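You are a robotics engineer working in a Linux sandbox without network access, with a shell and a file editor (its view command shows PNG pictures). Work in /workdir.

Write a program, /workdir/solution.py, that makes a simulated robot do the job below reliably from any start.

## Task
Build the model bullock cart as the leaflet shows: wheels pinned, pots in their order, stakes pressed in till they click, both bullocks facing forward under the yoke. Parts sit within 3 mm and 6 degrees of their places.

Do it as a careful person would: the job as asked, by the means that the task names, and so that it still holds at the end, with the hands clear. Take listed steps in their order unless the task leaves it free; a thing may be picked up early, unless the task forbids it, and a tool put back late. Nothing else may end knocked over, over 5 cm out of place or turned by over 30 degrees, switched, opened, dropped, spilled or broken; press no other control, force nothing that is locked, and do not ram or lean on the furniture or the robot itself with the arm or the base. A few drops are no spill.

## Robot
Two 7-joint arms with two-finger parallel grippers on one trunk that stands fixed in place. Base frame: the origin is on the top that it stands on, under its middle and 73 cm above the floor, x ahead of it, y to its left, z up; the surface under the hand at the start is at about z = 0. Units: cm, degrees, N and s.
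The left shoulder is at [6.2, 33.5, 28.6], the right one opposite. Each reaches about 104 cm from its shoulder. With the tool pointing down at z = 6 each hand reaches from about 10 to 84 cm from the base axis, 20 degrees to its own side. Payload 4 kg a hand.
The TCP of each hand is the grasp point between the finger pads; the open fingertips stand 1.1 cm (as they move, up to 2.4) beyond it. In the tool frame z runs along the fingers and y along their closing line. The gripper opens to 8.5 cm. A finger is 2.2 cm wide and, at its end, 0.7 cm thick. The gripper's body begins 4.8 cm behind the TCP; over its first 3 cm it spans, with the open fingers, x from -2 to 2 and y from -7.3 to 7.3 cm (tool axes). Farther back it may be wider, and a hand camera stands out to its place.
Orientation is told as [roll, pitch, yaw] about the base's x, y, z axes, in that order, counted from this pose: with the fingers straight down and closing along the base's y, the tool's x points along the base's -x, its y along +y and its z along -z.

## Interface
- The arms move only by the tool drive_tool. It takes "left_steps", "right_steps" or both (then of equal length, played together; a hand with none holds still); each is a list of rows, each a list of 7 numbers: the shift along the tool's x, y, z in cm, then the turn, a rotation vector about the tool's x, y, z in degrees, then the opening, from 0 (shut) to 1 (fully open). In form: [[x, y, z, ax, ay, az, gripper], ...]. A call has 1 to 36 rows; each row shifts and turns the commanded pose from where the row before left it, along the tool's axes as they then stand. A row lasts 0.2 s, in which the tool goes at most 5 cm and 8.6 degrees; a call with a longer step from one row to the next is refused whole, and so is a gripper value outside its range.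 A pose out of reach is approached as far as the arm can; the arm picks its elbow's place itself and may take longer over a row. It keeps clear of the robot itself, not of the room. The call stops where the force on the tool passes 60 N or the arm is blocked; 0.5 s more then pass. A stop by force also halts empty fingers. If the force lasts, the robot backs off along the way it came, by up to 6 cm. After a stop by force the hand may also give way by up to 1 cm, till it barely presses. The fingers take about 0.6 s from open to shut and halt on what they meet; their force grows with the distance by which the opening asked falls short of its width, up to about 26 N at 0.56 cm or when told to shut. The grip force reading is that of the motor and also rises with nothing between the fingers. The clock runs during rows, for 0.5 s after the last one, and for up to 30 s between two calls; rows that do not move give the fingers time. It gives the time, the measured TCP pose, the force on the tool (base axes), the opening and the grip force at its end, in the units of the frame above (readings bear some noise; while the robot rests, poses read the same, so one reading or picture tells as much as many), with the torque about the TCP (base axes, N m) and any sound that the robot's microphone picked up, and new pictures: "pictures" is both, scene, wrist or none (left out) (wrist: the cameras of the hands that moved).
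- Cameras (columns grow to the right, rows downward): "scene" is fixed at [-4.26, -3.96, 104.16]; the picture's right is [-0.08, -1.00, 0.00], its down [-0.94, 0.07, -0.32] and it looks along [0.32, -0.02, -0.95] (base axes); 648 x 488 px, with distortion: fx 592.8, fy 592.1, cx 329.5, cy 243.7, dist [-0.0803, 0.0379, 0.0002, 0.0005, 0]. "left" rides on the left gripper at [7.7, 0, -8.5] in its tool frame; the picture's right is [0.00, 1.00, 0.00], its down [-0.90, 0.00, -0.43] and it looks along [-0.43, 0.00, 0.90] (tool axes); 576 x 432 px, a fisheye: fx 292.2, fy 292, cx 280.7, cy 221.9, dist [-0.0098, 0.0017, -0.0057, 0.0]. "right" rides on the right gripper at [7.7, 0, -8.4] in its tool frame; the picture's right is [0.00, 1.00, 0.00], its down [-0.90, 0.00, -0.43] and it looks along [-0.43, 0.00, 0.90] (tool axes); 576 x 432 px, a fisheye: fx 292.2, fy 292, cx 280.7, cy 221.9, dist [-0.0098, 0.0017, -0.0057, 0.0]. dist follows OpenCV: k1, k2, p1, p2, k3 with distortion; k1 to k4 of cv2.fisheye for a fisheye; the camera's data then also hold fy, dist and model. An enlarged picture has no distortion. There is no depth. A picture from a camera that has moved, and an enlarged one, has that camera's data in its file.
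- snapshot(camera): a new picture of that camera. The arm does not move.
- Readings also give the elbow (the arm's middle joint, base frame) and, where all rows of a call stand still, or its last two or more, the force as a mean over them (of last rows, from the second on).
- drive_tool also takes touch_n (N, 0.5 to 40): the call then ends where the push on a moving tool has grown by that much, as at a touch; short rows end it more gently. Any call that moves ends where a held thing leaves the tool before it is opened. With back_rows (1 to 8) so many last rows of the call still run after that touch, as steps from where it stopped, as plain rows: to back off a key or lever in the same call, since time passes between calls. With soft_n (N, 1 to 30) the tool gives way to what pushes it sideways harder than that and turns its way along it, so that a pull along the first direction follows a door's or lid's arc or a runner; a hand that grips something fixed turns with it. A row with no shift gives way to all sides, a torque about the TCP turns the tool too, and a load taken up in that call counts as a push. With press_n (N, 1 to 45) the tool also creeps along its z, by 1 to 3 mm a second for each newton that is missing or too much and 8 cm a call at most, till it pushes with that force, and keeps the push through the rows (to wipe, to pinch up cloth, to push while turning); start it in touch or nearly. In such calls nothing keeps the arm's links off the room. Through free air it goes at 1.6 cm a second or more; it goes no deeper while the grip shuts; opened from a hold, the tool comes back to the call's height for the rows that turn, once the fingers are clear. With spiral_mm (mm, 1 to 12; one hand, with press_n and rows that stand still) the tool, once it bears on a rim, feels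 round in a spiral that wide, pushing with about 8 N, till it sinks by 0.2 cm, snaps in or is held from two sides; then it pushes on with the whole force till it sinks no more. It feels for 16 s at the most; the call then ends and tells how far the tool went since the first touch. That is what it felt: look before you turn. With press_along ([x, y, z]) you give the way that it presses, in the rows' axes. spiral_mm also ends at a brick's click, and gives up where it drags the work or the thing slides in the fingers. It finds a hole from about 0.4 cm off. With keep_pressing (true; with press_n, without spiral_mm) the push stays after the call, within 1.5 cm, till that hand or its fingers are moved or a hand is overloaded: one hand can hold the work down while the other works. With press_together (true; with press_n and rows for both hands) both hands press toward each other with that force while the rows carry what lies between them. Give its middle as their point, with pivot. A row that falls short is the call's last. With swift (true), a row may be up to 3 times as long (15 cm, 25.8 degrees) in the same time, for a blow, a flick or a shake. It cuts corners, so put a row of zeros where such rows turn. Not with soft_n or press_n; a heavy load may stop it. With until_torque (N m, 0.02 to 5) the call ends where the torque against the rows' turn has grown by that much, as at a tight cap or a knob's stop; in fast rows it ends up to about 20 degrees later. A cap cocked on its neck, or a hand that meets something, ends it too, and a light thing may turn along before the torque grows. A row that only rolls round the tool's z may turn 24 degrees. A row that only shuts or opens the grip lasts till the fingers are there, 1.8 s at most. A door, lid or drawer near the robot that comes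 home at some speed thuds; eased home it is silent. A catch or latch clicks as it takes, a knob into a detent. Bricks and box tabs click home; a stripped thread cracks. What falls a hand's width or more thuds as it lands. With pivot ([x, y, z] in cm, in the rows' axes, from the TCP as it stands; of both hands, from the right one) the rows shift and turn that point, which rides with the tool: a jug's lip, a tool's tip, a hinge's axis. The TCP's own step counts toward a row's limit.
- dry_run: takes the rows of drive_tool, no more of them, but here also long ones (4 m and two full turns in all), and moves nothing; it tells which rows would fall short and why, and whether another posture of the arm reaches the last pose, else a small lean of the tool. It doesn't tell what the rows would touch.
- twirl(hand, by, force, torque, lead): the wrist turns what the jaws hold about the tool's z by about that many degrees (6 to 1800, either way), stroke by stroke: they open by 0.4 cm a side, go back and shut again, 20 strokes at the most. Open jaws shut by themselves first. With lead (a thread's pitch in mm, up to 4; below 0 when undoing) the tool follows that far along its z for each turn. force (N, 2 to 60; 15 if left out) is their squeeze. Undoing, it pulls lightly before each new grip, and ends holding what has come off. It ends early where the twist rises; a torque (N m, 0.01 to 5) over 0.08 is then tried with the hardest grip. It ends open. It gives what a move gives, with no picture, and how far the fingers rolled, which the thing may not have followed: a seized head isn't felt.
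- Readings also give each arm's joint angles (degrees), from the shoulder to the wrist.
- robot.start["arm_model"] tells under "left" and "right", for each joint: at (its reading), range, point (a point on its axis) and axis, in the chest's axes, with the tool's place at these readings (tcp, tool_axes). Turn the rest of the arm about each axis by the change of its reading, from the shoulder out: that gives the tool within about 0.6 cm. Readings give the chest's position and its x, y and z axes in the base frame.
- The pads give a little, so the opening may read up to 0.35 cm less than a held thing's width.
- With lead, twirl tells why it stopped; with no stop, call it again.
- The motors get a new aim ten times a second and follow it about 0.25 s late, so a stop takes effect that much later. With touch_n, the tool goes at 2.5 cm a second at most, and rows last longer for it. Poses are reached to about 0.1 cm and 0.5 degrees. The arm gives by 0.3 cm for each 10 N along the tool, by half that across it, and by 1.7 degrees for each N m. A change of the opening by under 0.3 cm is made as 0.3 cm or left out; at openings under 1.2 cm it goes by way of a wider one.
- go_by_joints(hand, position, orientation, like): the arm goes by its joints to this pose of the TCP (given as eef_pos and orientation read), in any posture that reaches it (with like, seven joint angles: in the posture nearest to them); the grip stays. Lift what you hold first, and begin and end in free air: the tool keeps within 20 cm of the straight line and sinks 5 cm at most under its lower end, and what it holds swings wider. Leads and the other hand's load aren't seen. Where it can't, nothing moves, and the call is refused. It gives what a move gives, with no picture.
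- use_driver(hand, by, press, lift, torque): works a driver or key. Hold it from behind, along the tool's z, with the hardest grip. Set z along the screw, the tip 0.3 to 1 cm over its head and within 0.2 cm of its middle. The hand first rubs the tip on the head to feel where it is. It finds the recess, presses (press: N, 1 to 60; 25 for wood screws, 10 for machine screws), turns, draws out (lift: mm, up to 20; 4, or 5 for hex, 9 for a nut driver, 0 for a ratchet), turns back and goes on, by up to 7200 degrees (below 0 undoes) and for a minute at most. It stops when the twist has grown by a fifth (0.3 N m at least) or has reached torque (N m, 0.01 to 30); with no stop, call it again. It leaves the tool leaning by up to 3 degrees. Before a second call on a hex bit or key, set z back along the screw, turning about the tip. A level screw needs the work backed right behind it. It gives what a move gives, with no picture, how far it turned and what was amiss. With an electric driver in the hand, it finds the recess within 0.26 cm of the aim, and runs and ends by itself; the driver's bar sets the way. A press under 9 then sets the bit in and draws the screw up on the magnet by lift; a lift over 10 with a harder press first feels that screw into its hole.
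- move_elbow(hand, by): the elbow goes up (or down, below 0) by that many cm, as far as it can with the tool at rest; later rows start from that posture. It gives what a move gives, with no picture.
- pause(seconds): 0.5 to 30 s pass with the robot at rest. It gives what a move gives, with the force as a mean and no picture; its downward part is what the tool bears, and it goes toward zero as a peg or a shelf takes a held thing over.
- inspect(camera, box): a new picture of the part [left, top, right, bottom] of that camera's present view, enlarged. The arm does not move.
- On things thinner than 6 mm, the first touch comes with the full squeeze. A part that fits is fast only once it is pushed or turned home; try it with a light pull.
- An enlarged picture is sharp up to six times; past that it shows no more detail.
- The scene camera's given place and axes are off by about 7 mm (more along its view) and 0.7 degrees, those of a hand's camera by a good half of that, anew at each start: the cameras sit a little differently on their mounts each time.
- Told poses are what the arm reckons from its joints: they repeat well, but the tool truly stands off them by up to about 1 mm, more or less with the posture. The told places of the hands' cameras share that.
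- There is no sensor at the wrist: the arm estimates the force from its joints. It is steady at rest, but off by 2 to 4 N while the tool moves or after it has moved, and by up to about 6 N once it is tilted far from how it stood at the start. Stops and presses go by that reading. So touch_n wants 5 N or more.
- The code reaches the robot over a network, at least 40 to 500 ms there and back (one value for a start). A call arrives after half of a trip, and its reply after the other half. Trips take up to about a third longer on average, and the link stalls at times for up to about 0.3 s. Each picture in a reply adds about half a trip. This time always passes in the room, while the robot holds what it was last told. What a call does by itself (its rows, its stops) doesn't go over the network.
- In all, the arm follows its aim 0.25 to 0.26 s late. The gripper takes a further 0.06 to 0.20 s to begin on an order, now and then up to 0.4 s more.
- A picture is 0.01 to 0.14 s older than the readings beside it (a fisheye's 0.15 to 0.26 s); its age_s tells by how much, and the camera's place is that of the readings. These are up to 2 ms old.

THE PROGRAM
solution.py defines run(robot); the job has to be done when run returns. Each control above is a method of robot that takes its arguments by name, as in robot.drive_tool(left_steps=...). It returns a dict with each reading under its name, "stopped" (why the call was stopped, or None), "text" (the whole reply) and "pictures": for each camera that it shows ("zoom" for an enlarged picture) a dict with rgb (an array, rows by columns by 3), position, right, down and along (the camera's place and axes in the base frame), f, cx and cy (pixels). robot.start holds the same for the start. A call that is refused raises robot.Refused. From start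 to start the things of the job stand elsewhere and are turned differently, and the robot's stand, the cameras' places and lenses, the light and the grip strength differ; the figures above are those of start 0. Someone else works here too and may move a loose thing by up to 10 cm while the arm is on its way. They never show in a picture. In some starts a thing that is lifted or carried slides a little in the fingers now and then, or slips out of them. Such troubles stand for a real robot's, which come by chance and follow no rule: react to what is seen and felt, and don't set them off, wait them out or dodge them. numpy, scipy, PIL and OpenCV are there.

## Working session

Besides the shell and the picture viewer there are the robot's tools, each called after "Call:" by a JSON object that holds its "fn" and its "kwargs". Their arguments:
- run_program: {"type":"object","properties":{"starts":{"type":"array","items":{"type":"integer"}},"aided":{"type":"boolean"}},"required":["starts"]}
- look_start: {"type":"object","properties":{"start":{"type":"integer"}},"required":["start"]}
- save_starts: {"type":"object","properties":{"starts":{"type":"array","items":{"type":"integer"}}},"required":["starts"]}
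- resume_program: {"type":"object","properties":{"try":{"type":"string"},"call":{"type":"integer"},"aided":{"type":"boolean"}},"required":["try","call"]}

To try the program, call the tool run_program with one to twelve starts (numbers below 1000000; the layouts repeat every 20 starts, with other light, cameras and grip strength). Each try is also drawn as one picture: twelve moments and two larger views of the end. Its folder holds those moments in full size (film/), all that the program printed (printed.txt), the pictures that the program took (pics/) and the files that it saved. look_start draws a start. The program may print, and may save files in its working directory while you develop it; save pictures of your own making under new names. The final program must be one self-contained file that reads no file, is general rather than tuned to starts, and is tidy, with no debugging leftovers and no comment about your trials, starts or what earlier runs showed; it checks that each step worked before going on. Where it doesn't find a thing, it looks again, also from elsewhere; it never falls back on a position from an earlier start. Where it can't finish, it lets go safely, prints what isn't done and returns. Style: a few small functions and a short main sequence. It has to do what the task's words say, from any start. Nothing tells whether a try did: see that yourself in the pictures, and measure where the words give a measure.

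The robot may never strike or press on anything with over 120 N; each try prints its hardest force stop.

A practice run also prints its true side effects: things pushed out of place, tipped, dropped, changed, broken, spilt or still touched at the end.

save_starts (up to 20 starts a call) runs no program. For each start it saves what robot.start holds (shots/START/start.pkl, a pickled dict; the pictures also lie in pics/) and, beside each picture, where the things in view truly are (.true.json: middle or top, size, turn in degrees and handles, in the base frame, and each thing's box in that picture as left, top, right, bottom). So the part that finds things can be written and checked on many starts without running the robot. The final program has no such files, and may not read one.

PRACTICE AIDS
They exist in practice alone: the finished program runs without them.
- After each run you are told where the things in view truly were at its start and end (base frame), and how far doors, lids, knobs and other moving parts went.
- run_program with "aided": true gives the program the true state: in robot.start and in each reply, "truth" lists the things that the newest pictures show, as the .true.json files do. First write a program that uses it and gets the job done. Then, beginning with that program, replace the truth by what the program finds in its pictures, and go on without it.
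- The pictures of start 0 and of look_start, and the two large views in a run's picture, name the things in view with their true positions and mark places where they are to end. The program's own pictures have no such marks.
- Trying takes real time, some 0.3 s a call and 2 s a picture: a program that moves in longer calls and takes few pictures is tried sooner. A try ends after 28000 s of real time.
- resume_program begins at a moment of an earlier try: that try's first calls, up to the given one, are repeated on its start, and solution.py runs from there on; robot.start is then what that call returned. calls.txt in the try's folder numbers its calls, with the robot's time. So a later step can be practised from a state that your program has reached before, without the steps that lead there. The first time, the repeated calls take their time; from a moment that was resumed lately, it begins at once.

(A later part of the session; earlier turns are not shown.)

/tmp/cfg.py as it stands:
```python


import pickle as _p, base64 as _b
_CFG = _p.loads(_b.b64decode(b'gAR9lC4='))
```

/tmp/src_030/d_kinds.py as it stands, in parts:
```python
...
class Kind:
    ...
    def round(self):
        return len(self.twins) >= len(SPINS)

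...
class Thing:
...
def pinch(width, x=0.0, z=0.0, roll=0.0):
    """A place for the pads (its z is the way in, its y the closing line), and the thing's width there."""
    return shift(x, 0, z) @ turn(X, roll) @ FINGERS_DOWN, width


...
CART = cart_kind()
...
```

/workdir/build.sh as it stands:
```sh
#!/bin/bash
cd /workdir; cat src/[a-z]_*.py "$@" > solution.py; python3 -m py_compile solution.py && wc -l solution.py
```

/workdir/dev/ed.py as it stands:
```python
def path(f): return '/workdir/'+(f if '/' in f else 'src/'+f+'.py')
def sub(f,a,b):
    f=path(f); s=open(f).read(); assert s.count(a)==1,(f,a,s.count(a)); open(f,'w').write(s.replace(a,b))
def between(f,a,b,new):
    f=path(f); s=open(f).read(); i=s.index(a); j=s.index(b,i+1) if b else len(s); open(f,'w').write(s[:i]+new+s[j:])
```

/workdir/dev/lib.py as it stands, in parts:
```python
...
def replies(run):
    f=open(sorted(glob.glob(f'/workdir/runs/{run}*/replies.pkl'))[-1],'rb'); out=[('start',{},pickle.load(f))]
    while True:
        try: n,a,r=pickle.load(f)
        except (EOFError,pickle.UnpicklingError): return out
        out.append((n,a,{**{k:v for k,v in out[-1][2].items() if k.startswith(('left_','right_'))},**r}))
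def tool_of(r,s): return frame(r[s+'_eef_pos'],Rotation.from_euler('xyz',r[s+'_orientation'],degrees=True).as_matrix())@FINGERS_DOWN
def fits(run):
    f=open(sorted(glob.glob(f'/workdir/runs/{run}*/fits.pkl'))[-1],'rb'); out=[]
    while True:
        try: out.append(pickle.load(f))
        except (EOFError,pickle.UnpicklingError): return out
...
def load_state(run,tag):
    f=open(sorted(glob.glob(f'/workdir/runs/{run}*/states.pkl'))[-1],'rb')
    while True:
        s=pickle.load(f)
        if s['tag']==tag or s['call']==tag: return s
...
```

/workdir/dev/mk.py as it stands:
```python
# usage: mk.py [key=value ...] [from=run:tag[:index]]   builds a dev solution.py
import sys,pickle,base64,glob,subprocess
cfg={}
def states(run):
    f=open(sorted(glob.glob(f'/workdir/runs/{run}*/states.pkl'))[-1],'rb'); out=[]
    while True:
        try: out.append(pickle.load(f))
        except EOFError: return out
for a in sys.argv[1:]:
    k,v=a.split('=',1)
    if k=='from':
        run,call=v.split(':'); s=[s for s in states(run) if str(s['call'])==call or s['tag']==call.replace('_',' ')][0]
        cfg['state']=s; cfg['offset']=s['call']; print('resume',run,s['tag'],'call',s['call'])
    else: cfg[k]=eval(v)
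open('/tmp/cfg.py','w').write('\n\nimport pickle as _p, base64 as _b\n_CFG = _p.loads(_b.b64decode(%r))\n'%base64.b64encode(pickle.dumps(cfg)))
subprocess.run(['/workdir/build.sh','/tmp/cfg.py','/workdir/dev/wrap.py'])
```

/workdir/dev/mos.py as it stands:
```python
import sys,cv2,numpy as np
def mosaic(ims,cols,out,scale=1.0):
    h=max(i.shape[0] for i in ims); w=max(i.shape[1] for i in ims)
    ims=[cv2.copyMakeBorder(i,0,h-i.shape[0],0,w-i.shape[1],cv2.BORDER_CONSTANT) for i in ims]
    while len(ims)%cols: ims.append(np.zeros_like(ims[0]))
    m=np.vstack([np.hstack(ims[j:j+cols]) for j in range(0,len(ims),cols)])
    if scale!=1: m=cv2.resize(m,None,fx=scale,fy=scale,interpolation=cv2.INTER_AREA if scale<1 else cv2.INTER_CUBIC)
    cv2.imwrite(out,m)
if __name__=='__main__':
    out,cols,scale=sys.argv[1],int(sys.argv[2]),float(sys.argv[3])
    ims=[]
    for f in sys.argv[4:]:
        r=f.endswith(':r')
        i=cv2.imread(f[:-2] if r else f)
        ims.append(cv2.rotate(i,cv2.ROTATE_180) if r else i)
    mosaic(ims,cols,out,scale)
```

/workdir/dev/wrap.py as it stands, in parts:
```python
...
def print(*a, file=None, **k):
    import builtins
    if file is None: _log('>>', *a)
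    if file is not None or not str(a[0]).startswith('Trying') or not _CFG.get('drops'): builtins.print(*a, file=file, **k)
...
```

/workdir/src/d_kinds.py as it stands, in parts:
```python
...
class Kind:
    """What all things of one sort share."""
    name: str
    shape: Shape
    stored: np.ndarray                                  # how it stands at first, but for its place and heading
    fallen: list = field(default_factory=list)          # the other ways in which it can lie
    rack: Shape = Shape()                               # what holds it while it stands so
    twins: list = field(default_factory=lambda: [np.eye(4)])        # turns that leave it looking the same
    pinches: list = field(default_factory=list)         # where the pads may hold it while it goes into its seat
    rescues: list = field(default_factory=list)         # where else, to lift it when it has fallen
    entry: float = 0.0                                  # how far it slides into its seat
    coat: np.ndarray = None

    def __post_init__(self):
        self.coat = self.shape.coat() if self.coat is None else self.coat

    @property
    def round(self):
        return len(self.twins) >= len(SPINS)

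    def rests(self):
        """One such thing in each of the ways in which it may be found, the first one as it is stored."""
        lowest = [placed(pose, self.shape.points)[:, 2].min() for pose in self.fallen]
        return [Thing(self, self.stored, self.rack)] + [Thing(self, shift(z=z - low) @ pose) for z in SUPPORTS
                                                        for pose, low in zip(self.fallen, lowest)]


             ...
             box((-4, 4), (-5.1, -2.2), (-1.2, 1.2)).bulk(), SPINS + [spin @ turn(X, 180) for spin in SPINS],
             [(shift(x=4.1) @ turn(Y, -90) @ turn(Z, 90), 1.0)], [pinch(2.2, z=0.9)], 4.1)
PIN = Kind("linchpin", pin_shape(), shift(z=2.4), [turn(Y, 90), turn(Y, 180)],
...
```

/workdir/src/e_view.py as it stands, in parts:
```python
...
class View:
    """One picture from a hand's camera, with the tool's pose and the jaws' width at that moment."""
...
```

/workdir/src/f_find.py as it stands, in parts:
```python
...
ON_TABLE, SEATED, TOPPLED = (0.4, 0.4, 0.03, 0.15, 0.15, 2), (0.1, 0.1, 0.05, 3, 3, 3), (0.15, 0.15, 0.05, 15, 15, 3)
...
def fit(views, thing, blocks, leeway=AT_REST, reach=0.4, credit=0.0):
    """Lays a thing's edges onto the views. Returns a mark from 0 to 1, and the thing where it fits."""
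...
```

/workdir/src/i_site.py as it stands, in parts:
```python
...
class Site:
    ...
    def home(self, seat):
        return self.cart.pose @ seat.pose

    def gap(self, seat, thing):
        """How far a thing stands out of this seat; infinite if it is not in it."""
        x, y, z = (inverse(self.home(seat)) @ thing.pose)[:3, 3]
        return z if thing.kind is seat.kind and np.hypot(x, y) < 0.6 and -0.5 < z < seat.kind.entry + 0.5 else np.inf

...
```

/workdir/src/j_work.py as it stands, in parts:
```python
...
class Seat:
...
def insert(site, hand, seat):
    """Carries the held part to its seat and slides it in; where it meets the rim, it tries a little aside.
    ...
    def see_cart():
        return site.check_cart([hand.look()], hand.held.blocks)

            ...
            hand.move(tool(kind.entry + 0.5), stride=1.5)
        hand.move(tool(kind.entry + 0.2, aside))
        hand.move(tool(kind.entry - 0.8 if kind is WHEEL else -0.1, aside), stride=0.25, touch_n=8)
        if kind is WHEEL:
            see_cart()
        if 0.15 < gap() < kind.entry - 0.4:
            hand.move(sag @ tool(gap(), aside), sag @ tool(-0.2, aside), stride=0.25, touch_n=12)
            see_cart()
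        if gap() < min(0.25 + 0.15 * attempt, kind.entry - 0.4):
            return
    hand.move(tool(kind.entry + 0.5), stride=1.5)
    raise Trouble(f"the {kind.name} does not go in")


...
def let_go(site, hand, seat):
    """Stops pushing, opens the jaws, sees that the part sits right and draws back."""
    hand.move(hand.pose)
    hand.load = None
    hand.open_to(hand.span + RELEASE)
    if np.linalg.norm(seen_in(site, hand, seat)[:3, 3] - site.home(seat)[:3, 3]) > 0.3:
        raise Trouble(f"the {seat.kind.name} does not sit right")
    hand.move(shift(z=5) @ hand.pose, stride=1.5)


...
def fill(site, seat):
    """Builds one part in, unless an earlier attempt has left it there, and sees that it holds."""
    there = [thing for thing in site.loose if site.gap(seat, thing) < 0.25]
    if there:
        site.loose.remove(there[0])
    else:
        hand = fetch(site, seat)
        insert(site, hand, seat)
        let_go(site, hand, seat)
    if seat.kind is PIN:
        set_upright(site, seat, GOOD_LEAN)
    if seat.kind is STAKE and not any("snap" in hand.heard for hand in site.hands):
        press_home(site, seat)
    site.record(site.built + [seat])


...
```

```bash
cd /workdir; cat > dev/ends.py <<'E'
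# ends.py: checks pasted end positions.  line: start | cart x y h | name x y z [h] ; ...
import sys,numpy as np
P={'w':[(0,s*5.7,6.3) for s in(-1,1)],'p':[(0,s*7.65,6.8) for s in(-1,1)],'r':[(0,s*3.2,12.3) for s in(-1,1)],'b':[(16.0,s*3.8,6.1) for s in(-1,1)],
   'O':[(-4.6,0,10.2)],'P':[(0,0,10.2)],'T':[(4.6,0,10.2)],'y':[(18.3,0,8.7)],'s':[(x,s*3.2,10.4) for x in(-6,0,6) for s in(-1,1)]}
for line in sys.stdin:
    if not line.strip(): continue
    n,c,rest=line.split('|'); x,y,h=map(float,c.split()); items=[i.split() for i in rest.split(';')]
    best=None
    for dh in np.arange(-.5,.51,.1):   # the told heading is rounded to a degree
        a=np.radians(h+dh); R=np.array([[np.cos(a),np.sin(a)],[-np.sin(a),np.cos(a)]]); E=[]
        for k,*v in items:
            v=list(map(float,v)); q=np.r_[R@(np.array(v[:2])-[x,y])+[8.5,0],v[2]]; E.append((round(float(np.linalg.norm(np.array(P[k])-q,axis=1).min()),2),k))
        s=sum(e*e for e,_ in E)
        if best is None or s<best[0]: best=(s,E)
    print(n,len(items),'worst',sorted(best[1],reverse=True)[:3])
E
python3 dev/ends.py <<'E'
80|30.3 -5.1 -90|w 35.9 3.5 6.3;p 22.6 3.4 6.8;r 27.0 3.4 12.3;b 34.1 -12.5 6.1;w 24.5 3.4 6.3;p 37.8 3.5 6.8;r 33.5 3.4 12.3;b 26.6 -12.7 6.1;O 30.3 8.0 10.2;P 30.3 3.4 10.2;T 30.3 -1.2 10.2;y 30.4 -14.8 8.7;s 33.5 -2.5 10.4;s 27.1 -2.6 10.4;s 27.0 3.4 10.4
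82|35.8 -4.5 93|w 30.5 -13.2 6.3;p 28.5 -13.3 6.8;r 39.4 -12.9 12.3;b 31.7 2.8 6.1;w 42.0 -12.7 6.3;p 43.8 -12.6 6.8;r 33.1 -13.1 12.3;b 39.3 3.2 6.1;O 36.5 -17.6 10.2;P 36.1 -13.0 10.2;T 36.0 -8.4 10.2;y 35.4 5.3 8.7;s 32.7 -7.1 10.4;s 33.0 -13.1 10.4;s 33.3 -19.1 10.4
83|35.7 0.6 -96|w 42.2 8.4 6.3;p 44.1 8.3 6.8;r 33.4 9.4 12.3;b 31.1 -6.5 6.1;w 30.9 9.6 6.3;p 28.9 9.8 6.8;r 39.7 8.7 12.3;b 38.7 -7.3 6.1;O 37.0 13.6 10.2;P 36.5 9.1 10.2;T 36.1 4.5 10.2;y 34.7 -9.2 8.7;s 39.1 2.7 10.4;s 39.7 8.7 10.4;s 40.4 14.7 10.4
85|32.0 0.3 -102|w 39.3 7.4 6.3;p 41.2 7.0 6.8;r 30.6 9.3 12.3;b 34.2 -7.9 6.1;w 28.2 9.8 6.3;p 26.2 10.2 6.8;r 36.8 7.9 12.3;b 26.8 -6.3 6.1;O 34.7 13.1 10.2;P 33.8 8.6 10.2;T 32.8 4.0 10.2;y 30.0 -9.3 8.7;s 35.7 2.1 10.4;s 36.9 7.9 10.4;s 38.1 13.8 10.4
88|34.5 -10.2 -84|w 39.3 -1.1 6.3;p 26.1 -2.6 6.8;r 30.4 -2.2 12.3;b 31.6 -18.1 6.1;w 28.0 -2.4 6.3;p 41.2 -0.9 6.8;r 36.8 -1.3 12.3;b 39.1 -17.2 6.1;O 33.0 2.9 10.2;P 33.6 -1.8 10.2;T 34.1 -6.2 10.2;y 35.6 -19.9 8.7;s 37.4 -7.4 10.4;s 36.8 -1.4 10.4;s 36.2 4.6 10.4
89|28.5 -15.0 -82|w 32.9 -5.8 6.3;p 34.9 -5.5 6.8;r 24.0 -7.0 12.3;b 25.8 -23.0 6.1;w 21.7 -7.4 6.3;p 19.8 -7.6 6.8;r 30.4 -6.2 12.3;b 33.3 -21.9 6.1;O 26.6 -2.0 10.2;P 27.3 -6.6 10.2;T 28.0 -11.1 10.2;y 29.9 -24.7 8.7;s 31.3 -12.1 10.4;s 30.5 -6.1 10.4;s 29.6 -0.2 10.4
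91|30.9 4.0 -85|w 35.8 12.9 6.3;p 37.7 13.1 6.8;r 26.9 12.1 12.3;b 35.3 -3.1 6.1;w 24.5 11.9 6.3;p 22.5 11.8 6.8;r 33.2 12.7 12.3;b 27.8 -3.9 6.1;O 29.8 16.9 10.2;P 30.1 12.4 10.2;T 30.6 7.8 10.2;y 31.8 -5.8 8.7;s 33.9 6.7 10.4;s 33.3 12.7 10.4;s 32.8 18.7 10.4
94|37.8 -9.2 -92|w 44.0 -0.9 6.3;p 45.6 -1.0 6.8;r 34.8 -0.6 12.3;b 33.7 -16.6 6.1;w 32.3 -0.6 6.3;p 30.3 -0.5 6.8;r 41.1 -0.8 12.3;b 41.3 -16.9 6.1;O 38.1 3.8 10.2;P 37.9 -0.7 10.2;T 38.0 -5.4 10.2;y 37.4 -19.0 8.7;s 41.0 -6.8 10.4;s 41.2 -0.8 10.4;s 41.4 5.2 10.4
95|39.9 0.0 -80|w 44.0 9.4 6.3;p 45.8 9.7 6.8;r 35.2 7.8 12.3;b 37.5 -8.0 6.1;w 32.7 7.3 6.3;p 30.8 6.9 6.8;r 41.4 9.0 12.3;b 45.0 -6.7 6.1;O 37.6 12.9 10.2;P 38.3 8.3 10.2;T 39.1 3.9 10.2;y 41.7 -9.6 8.7;s 42.6 3.0 10.4;s 41.5 8.9 10.4;s 40.4 14.8 10.4
96|38.3 -14.5 -85|w 43.2 -5.5 6.3;p 29.9 -6.8 6.8;r 34.3 -6.3 12.3;b 42.7 -21.7 6.1;w 31.8 -6.6 6.3;p 45.2 -5.4 6.8;r 40.7 -5.8 12.3;b 35.2 -22.3 6.1;O 37.1 -1.5 10.2;P 37.5 -6.0 10.2;T 37.9 -10.7 10.2;y 39.1 -24.3 8.7;s 41.2 -11.8 10.4;s 40.7 -5.8 10.4;s 40.1 0.2 10.4
E
```

```text
80 15 worst [(0.1, 'y'), (0.1, 'p'), (0.09, 'b')]
82 15 worst [(0.11, 'w'), (0.1, 'r'), (0.1, 'P')]
83 15 worst [(0.09, 'w'), (0.07, 's'), (0.07, 'p')]
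85 15 worst [(0.12, 'T'), (0.1, 'r'), (0.08, 'b')]
88 15 worst [(0.13, 'p'), (0.12, 'T'), (0.11, 'r')]
89 15 worst [(0.14, 'r'), (0.1, 'r'), (0.09, 'p')]
91 15 worst [(0.16, 'O'), (0.14, 'r'), (0.1, 'r')]
94 15 worst [(0.28, 'w'), (0.15, 'b'), (0.14, 'y')]
95 15 worst [(0.11, 'r'), (0.11, 'T'), (0.09, 'p')]
96 15 worst [(0.11, 'y'), (0.11, 'b'), (0.1, 's')]
```

```bash
cd /workdir; cat dev/pins.py; python3 dev/pins.py 027 2>&1 | tail -30; python3 dev/pic.py 031_start82 161 192 753 761 ; grep -n -B3 -A8 "#761" runs/031_start82/log.txt | cut -c1-170
```

```text
# pin state over time (truth), relative to the cart
exec(open('/workdir/dev/lib.py').read())
for run in sys.argv[1:]:
    R=replies(run); last={}
    print(run)
    C=None
    for i,(n,a,r) in enumerate(R):
        T=r.get('truth') or []
        for t in T:
            if t['name']=='cart body': C=shift(*t['centre'][:2],0)@turn(Z,t['yaw'])@shift(-8.5)
        for t in T:
            if t['name']=='brass linchpin' and C is not None:
                p=placed(inverse(C),t['centre'])
                if abs(p[0])<1 and abs(abs(p[1])-7.65)<1 and p[2]<7.5:
                    k=int(p[1]>0); v=(t.get('tilt'),t['yaw'])
                    if last.get(k)!=v: print('  ',i,n,a.get('camera'),'pin',k,p,{q:t[q] for q in t if q not in('name','centre','box','size')})
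                    last[k]=v
027
   135 drive_tool None pin 0 [ 0.09 -7.75  6.8 ] {'yaw': 178.0, 'tilt': 0, 'foot_top_z': [5.3, 8.2]}
   136 drive_tool None pin 0 [ 0.09 -7.75  6.7 ] {'yaw': 178.0, 'tilt': 7, 'foot_top_z': [5.3, 8.2]}
   147 drive_tool None pin 0 [ 0.09 -7.75  6.8 ] {'yaw': 178.0, 'tilt': 2, 'foot_top_z': [5.3, 8.2]}
   148 drive_tool None pin 0 [ 0.09 -7.75  6.8 ] {'yaw': 178.0, 'tilt': 3, 'foot_top_z': [5.3, 8.2]}
   170 drive_tool None pin 1 [-0.11  7.56  6.8 ] {'yaw': 13.0, 'tilt': 0, 'foot_top_z': [5.4, 8.2]}
   171 drive_tool None pin 1 [-0.11  7.56  6.7 ] {'yaw': 13.0, 'tilt': 8, 'foot_top_z': [5.3, 8.2]}
   182 drive_tool None pin 1 [-0.01  7.57  6.8 ] {'yaw': 13.0, 'tilt': 4, 'foot_top_z': [5.3, 8.2]}
   183 drive_tool None pin 1 [-0.01  7.57  6.7 ] {'yaw': 13.0, 'tilt': 6, 'foot_top_z': [5.3, 8.2]}
   186 drive_tool None pin 1 [-0.01  7.57  6.8 ] {'yaw': 13.0, 'tilt': 5, 'foot_top_z': [5.3, 8.2]}
   195 drive_tool None pin 1 [-0.11  7.56  6.8 ] {'yaw': 12.0, 'tilt': 4, 'foot_top_z': [5.3, 8.2]}
1580-   #759 r 1r  [ 27.55 -13.43   9.41] [-0.3 -6.8  2.6] F [ 0.2 -0.5  2.7] w 2.48 
1581-   #760 snapshot right 
1582-  fit cart mark 0.64 at [ 36.17 -13.12  -0.04] step [ 0.12 -0.13 -0.04 -0.16 -0.05 -0.04]
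1583:   #761 inspect right 
1584-  fit linchpin mark 0.57 at [ 28.5  -13.45   6.86] step [-0.02 -0.    0.   -3.99  1.37 -0.01]
1585-  fit linchpin mark 0.57 at [ 28.42 -13.45   6.84] step [-0.11 -0.01 -0.01 -4.79 12.37 -0.04]
1586-   #762 r 4r  [ 27.53 -13.4   14.5 ] [-0.1 -7.2  2.7] F [0.7 1.1 1.7] w 2.48 
1587-   #763 r 1r  [ 27.48 -13.44  15.53] [-0.1 -7.2  2.7] F [0.3 1.2 1.9] w 8.53 
1588-   #764 move_elbow right 
1589-   #765 r 8r  [ 33.63 -11.53  24.43] [ -0.2  -0.1 -30. ] F [0.9 0.4 1.8] w 8.53 
1590-   #766 r 1r  [ 33.57 -11.66  24.41] [  0.2   0.1 -30. ] F [-0.1  0.6  1.9] w 8.53 
1591-   #767 snapshot right 
```

View /workdir/v/pic.png

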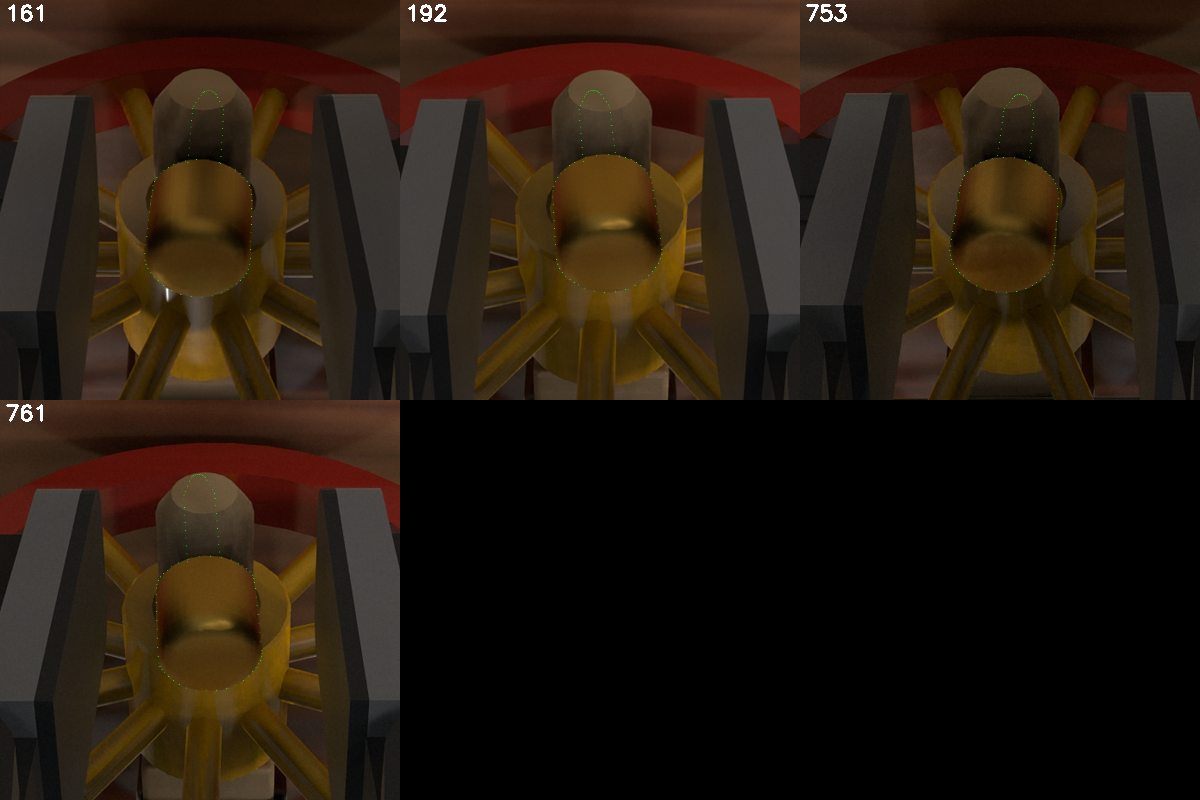

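```bash
cd /workdir; cat > dev/leans.py <<'E'
# last measured lean of each pin across the axle (and the true tilt where the run was aided)
exec(open('/workdir/dev/lib.py').read())
for d in sorted(glob.glob(f'/workdir/runs/{sys.argv[1]}*')):
    n=d.split('/')[-1]; FF=fits(n); best={}
    for f in FF:
        if f['kind']=='linchpin' and f['args'] and f['args'][0]==TOPPLED and f['mark']>best.get(f['call'],{'mark':0})['mark']: best[f['call']]=f
    last=list(best.values())[-2:]; out=[]
    T={}
    if len(sys.argv)>2:
        g=open(d+'/replies.pkl','rb'); pickle.load(g); i=0
        while True:
            try: r=pickle.load(g)[2]
            except EOFError: break
            i+=1
            if i in [f['call'] for f in last]: T[i]=[t for t in r.get('truth',[]) if t['name']=='brass linchpin']
    for f in last:
        t=min(T.get(f['call'],[]),key=lambda t:np.linalg.norm(np.array(t['centre'])-f['after'][:3,3]),default={})
        out.append((round(float(np.degrees(f['after'][:3,2]@f['before'][:3,0])),1),t.get('tilt')))
    print(n,out,'looks',len(best))
E
python3 dev/leans.py 031; python3 dev/leans.py 027 truth
```

```text
031_start80 [(-4.3, None), (1.6, None)] looks 9
031_start82 [(4.1, None), (4.2, None)] looks 6
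031_start83 [(4.8, None), (3.8, None)] looks 11
031_start85 [(4.3, None), (-4.3, None)] looks 9
031_start88 [(-5.0, None), (5.2, None)] looks 10
031_start89 [(-4.1, None), (3.7, None)] looks 8
031_start91 [(7.7, None), (-3.8, None)] looks 10
031_start94 [(4.2, None), (-1.7, None)] looks 8
031_start95 [(-3.5, None), (3.6, None)] looks 7
031_start96 [(4.6, None), (4.3, None)] looks 7
027_start61 [(4.8, 4), (-4.1, 4)] looks 23
027_start64 [(3.9, 3), (5.0, 4)] looks 12
027_start66 [(4.2, 5), (-3.0, 3)] looks 11
027_start67 [(3.9, 3), (-4.1, 4)] looks 6
027_start68 [(5.0, 5), (-4.8, 4)] looks 8
027_start70 [(4.6, 4), (4.1, 4)] looks 18
027_start72 [(-4.0, 4), (-5.6, 5)] looks 8
027_start73 [(6.5, 6), (-4.4, 5)] looks 12
027_start77 [(4.1, 4), (4.6, 4)] looks 7
027_start79 [(3.4, 3), (4.4, 4)] looks 9
```

```bash
cd /workdir; sed -n 84,124p runs/031_start91/log.txt | grep -v "fit wheel" | cut -c1-150; cat > /tmp/when.py <<'E'
exec(open('/workdir/dev/lib.py').read())
run='031_start91'; s=load_state(run,'fill 0'); f=open(f'/workdir/runs/{run}/replies.pkl','rb'); R=pickle.load(f); rd=dict(R)
old=Thing(CART,s['cart']); new=Thing(CART,[x for x in fits(run) if x['kind']=='cart' and x['mark']>0.8][0]['after'])
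for i in range(1,100):
    n,a,r=pickle.load(f); rd.update(r)
    if n=='snapshot':
        side=a['camera']; h=s['hands'][side=='right']; v=View(r['pictures'][side],tool_of(rd,side),h[0],rd[side+'_width'],h[1])
        print(i,side,round(r['clock']),np.round(rd[side+'_eef_pos']),'old %.2f new %.2f'%tuple(fit([v],t,[],ON_TABLE,0.3)[0] for t in (old,new)))
E
python3 /tmp/when.py
```

```text
  direct_way 0.00 l w1.00 0.2s
   #66 l 1r  [52.16 -3.57 20.52] [-0.3  0.4 30. ] F [ 0.6  0.3 -1.7] w 2.29 
   #67 l 32r  [42.39 31.34 15.84] [   0.     0.1 -177. ] F [ 2.   2.4 -0.9] w 2.29 
   #68 l 1r  [42.43 31.43 15.72] [  -0.1    0.  -177.6] F [0.7 1.3 0.1] w 2.29 
   #69 snapshot left 
   #70 l 1r  [42.71 31.45 12.79] [  -0.1    0.  -177.7] F [-0.9  0.8  1.3] w 2.29 
   #71 l 5r {'touch_n': 9} [42.54 31.47 10.74] [  -0.1   -0.1 -178.2] F [ 0.4 -0.4  0.8] w 2.29 
   #72 snapshot left 
   #73 l 1r  [42.56 31.47 10.76] [  -0.1    0.  -178.2] F [ 0.5 -0.4  0.9] w 0.99 
   #74 l 5r  [42.62 31.45 14.7 ] [  -0.1    0.  -178.2] F [-0.3  0.7 -2. ] w 0.99 
   #75 inspect left 
   #76 l 1r  [42.59 31.45 14.74] [  -0.1    0.  -178.2] F [ 0.6  0.6 -2.1] w 0.99 
   #77 l 23r  [27.   11.87 19.11] [-0.1  0.1 96.6] F [1.7 0.7 0.1] w 0.99 
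   #78 inspect left 
   #79 snapshot left 
  fit cart mark 0.07 at [37.46 13.14  0.02] step [ 0.24  0.11  0.02 -0.    0.   -0.78]
   #80 l 1r  [27.05 11.86 19.08] [ 0.1 -0.1 96.4] F [ 2.3  1.8 -0.6] w 0.99 Traceback (most recent call last):
  File "/tmp/when.py", line 8, in <module>
    print(i,side,round(r['clock']),np.round(rd[side+'_eef_pos']),'old %.2f new %.2f'%tuple(fit([v],t,[],ON_TABLE,0.3)[0] for t in (old,new)))
                       ~^^^^^^^^^
KeyError: 'clock'
```

```bash
cd /workdir; sed -i "s/round(r\['clock'\]),//" /tmp/when.py; python3 /tmp/when.py
```

```text
3 left [38. 18. 35.] old 0.84 new 0.11
6 right [ 38. -34.  35.] old 0.76 new 0.14
10 left [33. 13. 20.] old 0.86 new 0.08
14 left [38. 18. 20.] old 0.93 new 0.04
18 left [40. 13. 20.] old 0.83 new 0.07
25 right [32. 13. 20.] old 0.87 new 0.06
29 right [37. 18. 20.] old 0.95 new 0.03
34 right [40. 13. 20.] old 0.77 new 0.06
39 right [ 33. -17.  24.] old 0.78 new 0.04
43 right [ 41. -25.  24.] old 0.75 new 0.09
47 right [ 33. -33.  24.] old 0.70 new 0.09
53 left [33. 27. 24.] old 0.69 new 0.09
57 left [41. 35. 24.] old 0.74 new 0.09
61 left [33. 43. 24.] old 0.75 new 0.08
65 left [52. -4. 21.] old 0.88 new 0.13
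69 left [42. 31. 16.] old 0.08 new 0.83
72 left [43. 31. 11.] old 0.07 new 0.86
79 left [27. 12. 19.] old 0.08 new 0.70
83 left [35. 12. 24.] old 0.05 new 0.80
87 left [40. 12. 25.] old 0.09 new 0.64
91 left [40. 15. 24.] old 0.07 new 0.53
96 left [36. -3. 24.] old 0.06 new 0.84
```

```bash
cd /workdir; cp -r src /tmp/src_031; cat > /tmp/e4.py <<'E'
import sys; sys.path.insert(0,'/workdir/dev')
from ed import *
sub('d_kinds','''    coat: np.ndarray = None
''','''    play: float = 0.25                                  # how far it may be left standing out of its seat
    coat: np.ndarray = None
''')
sub('d_kinds','[pinch(2.2, z=0.9)], 4.1)','[pinch(2.2, z=0.9)], 4.1, 0.15)')
sub('j_work','site.home(seat)[:3, 3]) > 0.3:','site.home(seat)[:3, 3]) > seat.kind.play + 0.05:')
sub('j_work','if site.gap(seat, thing) < 0.25]','if site.gap(seat, thing) < seat.kind.play]')
sub('j_work','if gap() < min(0.25 + 0.15 * attempt, kind.entry - 0.4):','if gap() < min(0.25 + 0.15 * attempt, kind.entry - 0.4) and see_cart():')
E
python3 /tmp/e4.py; python3 dev/mk.py from=031_start94:120 stop=3; grep -n "^ *120\b" runs/031_start94/calls.txt | cut -c1-120
```

```text
1896 solution.py
resume 031_start94 free call 120
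120:120 188.7 s inspect
```

Call:
{"fn": "resume_program", "kwargs": {"try": "031_start94", "call": 120, "aided": true}}

```text
start 94: the program ran to its end; ended at 390 s after 167 calls; force stops 0; side effects: none; picture: runs/032_start94/film.png
truly, at the start (base frame, cm): cart body middle [37.8, -9.2, 4.8], turned -92.0 degrees; cart wheel middle [28.6, 14.6, 5.1], turned 0.0 degrees; brass linchpin middle [33.5, 20.1, 2.2], turned 0.0 degrees; side rail middle [31.1, -46.7, 1.1], turned 4.0 degrees; toy bullock middle [29.1, -38.0, 5.1], turned 4.0 degrees; cart wheel middle [42.6, 14.6, 5.1], turned 0.0 degrees; brass linchpin middle [37.9, 20.1, 2.2], turned 0.0 degrees; side rail middle [30.8, -42.5, 1.1], turned 4.0 degrees; toy bullock middle [28.7, -32.8, 5.1], turned 4.0 degrees; orange pot middle [45.7, -32.5, 3.1], turned 4.0 degrees; purple pot middle [46.5, -44.8, 3.1], turned 4.0 degrees; teal pot middle [46.1, -38.6, 3.1], turned 4.0 degrees; red yoke middle [41.0, -36.5, 1.1], turned 4.0 degrees; yellow stake middle [24.7, 26.8, 3.5], turned 0.0 degrees; yellow stake middle [29.1, 26.8, 3.5], turned 0.0 degrees; yellow stake middle [33.5, 26.8, 3.5], turned 0.0 degrees
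truly, at the end (base frame, cm): cart body middle [37.7, -9.2, 4.8], turned -92.0 degrees; cart wheel middle [43.7, -0.9, 6.3], turned -92.0 degrees; brass linchpin middle [45.6, -1.0, 6.8], turned 28.0 degrees; side rail middle [31.1, -46.7, 1.1], turned 4.0 degrees; toy bullock middle [29.1, -38.0, 5.1], turned 4.0 degrees; cart wheel middle [32.3, -0.6, 6.3], turned -92.0 degrees; brass linchpin middle [30.3, -0.5, 6.8], turned -16.0 degrees; side rail middle [30.8, -42.5, 1.1], turned 4.0 degrees; toy bullock middle [28.7, -32.8, 5.1], turned 4.0 degrees; orange pot middle [45.7, -32.5, 3.1], turned 4.0 degrees; purple pot middle [46.5, -44.8, 3.1], turned 4.0 degrees; teal pot middle [46.1, -38.6, 3.1], turned 4.0 degrees; red yoke middle [41.0, -36.5, 1.1], turned 4.0 degrees; yellow stake middle [24.7, 26.8, 3.5], turned 0.0 degrees; yellow stake middle [29.1, 26.8, 3.5], turned 0.0 degrees; yellow stake middle [33.5, 26.8, 3.5], turned 0.0 degrees
<run_path>._Stop: stopped before seat 4
```

```bash
cd /workdir; python3 dev/mk.py
```

```text
1896 solution.py
```

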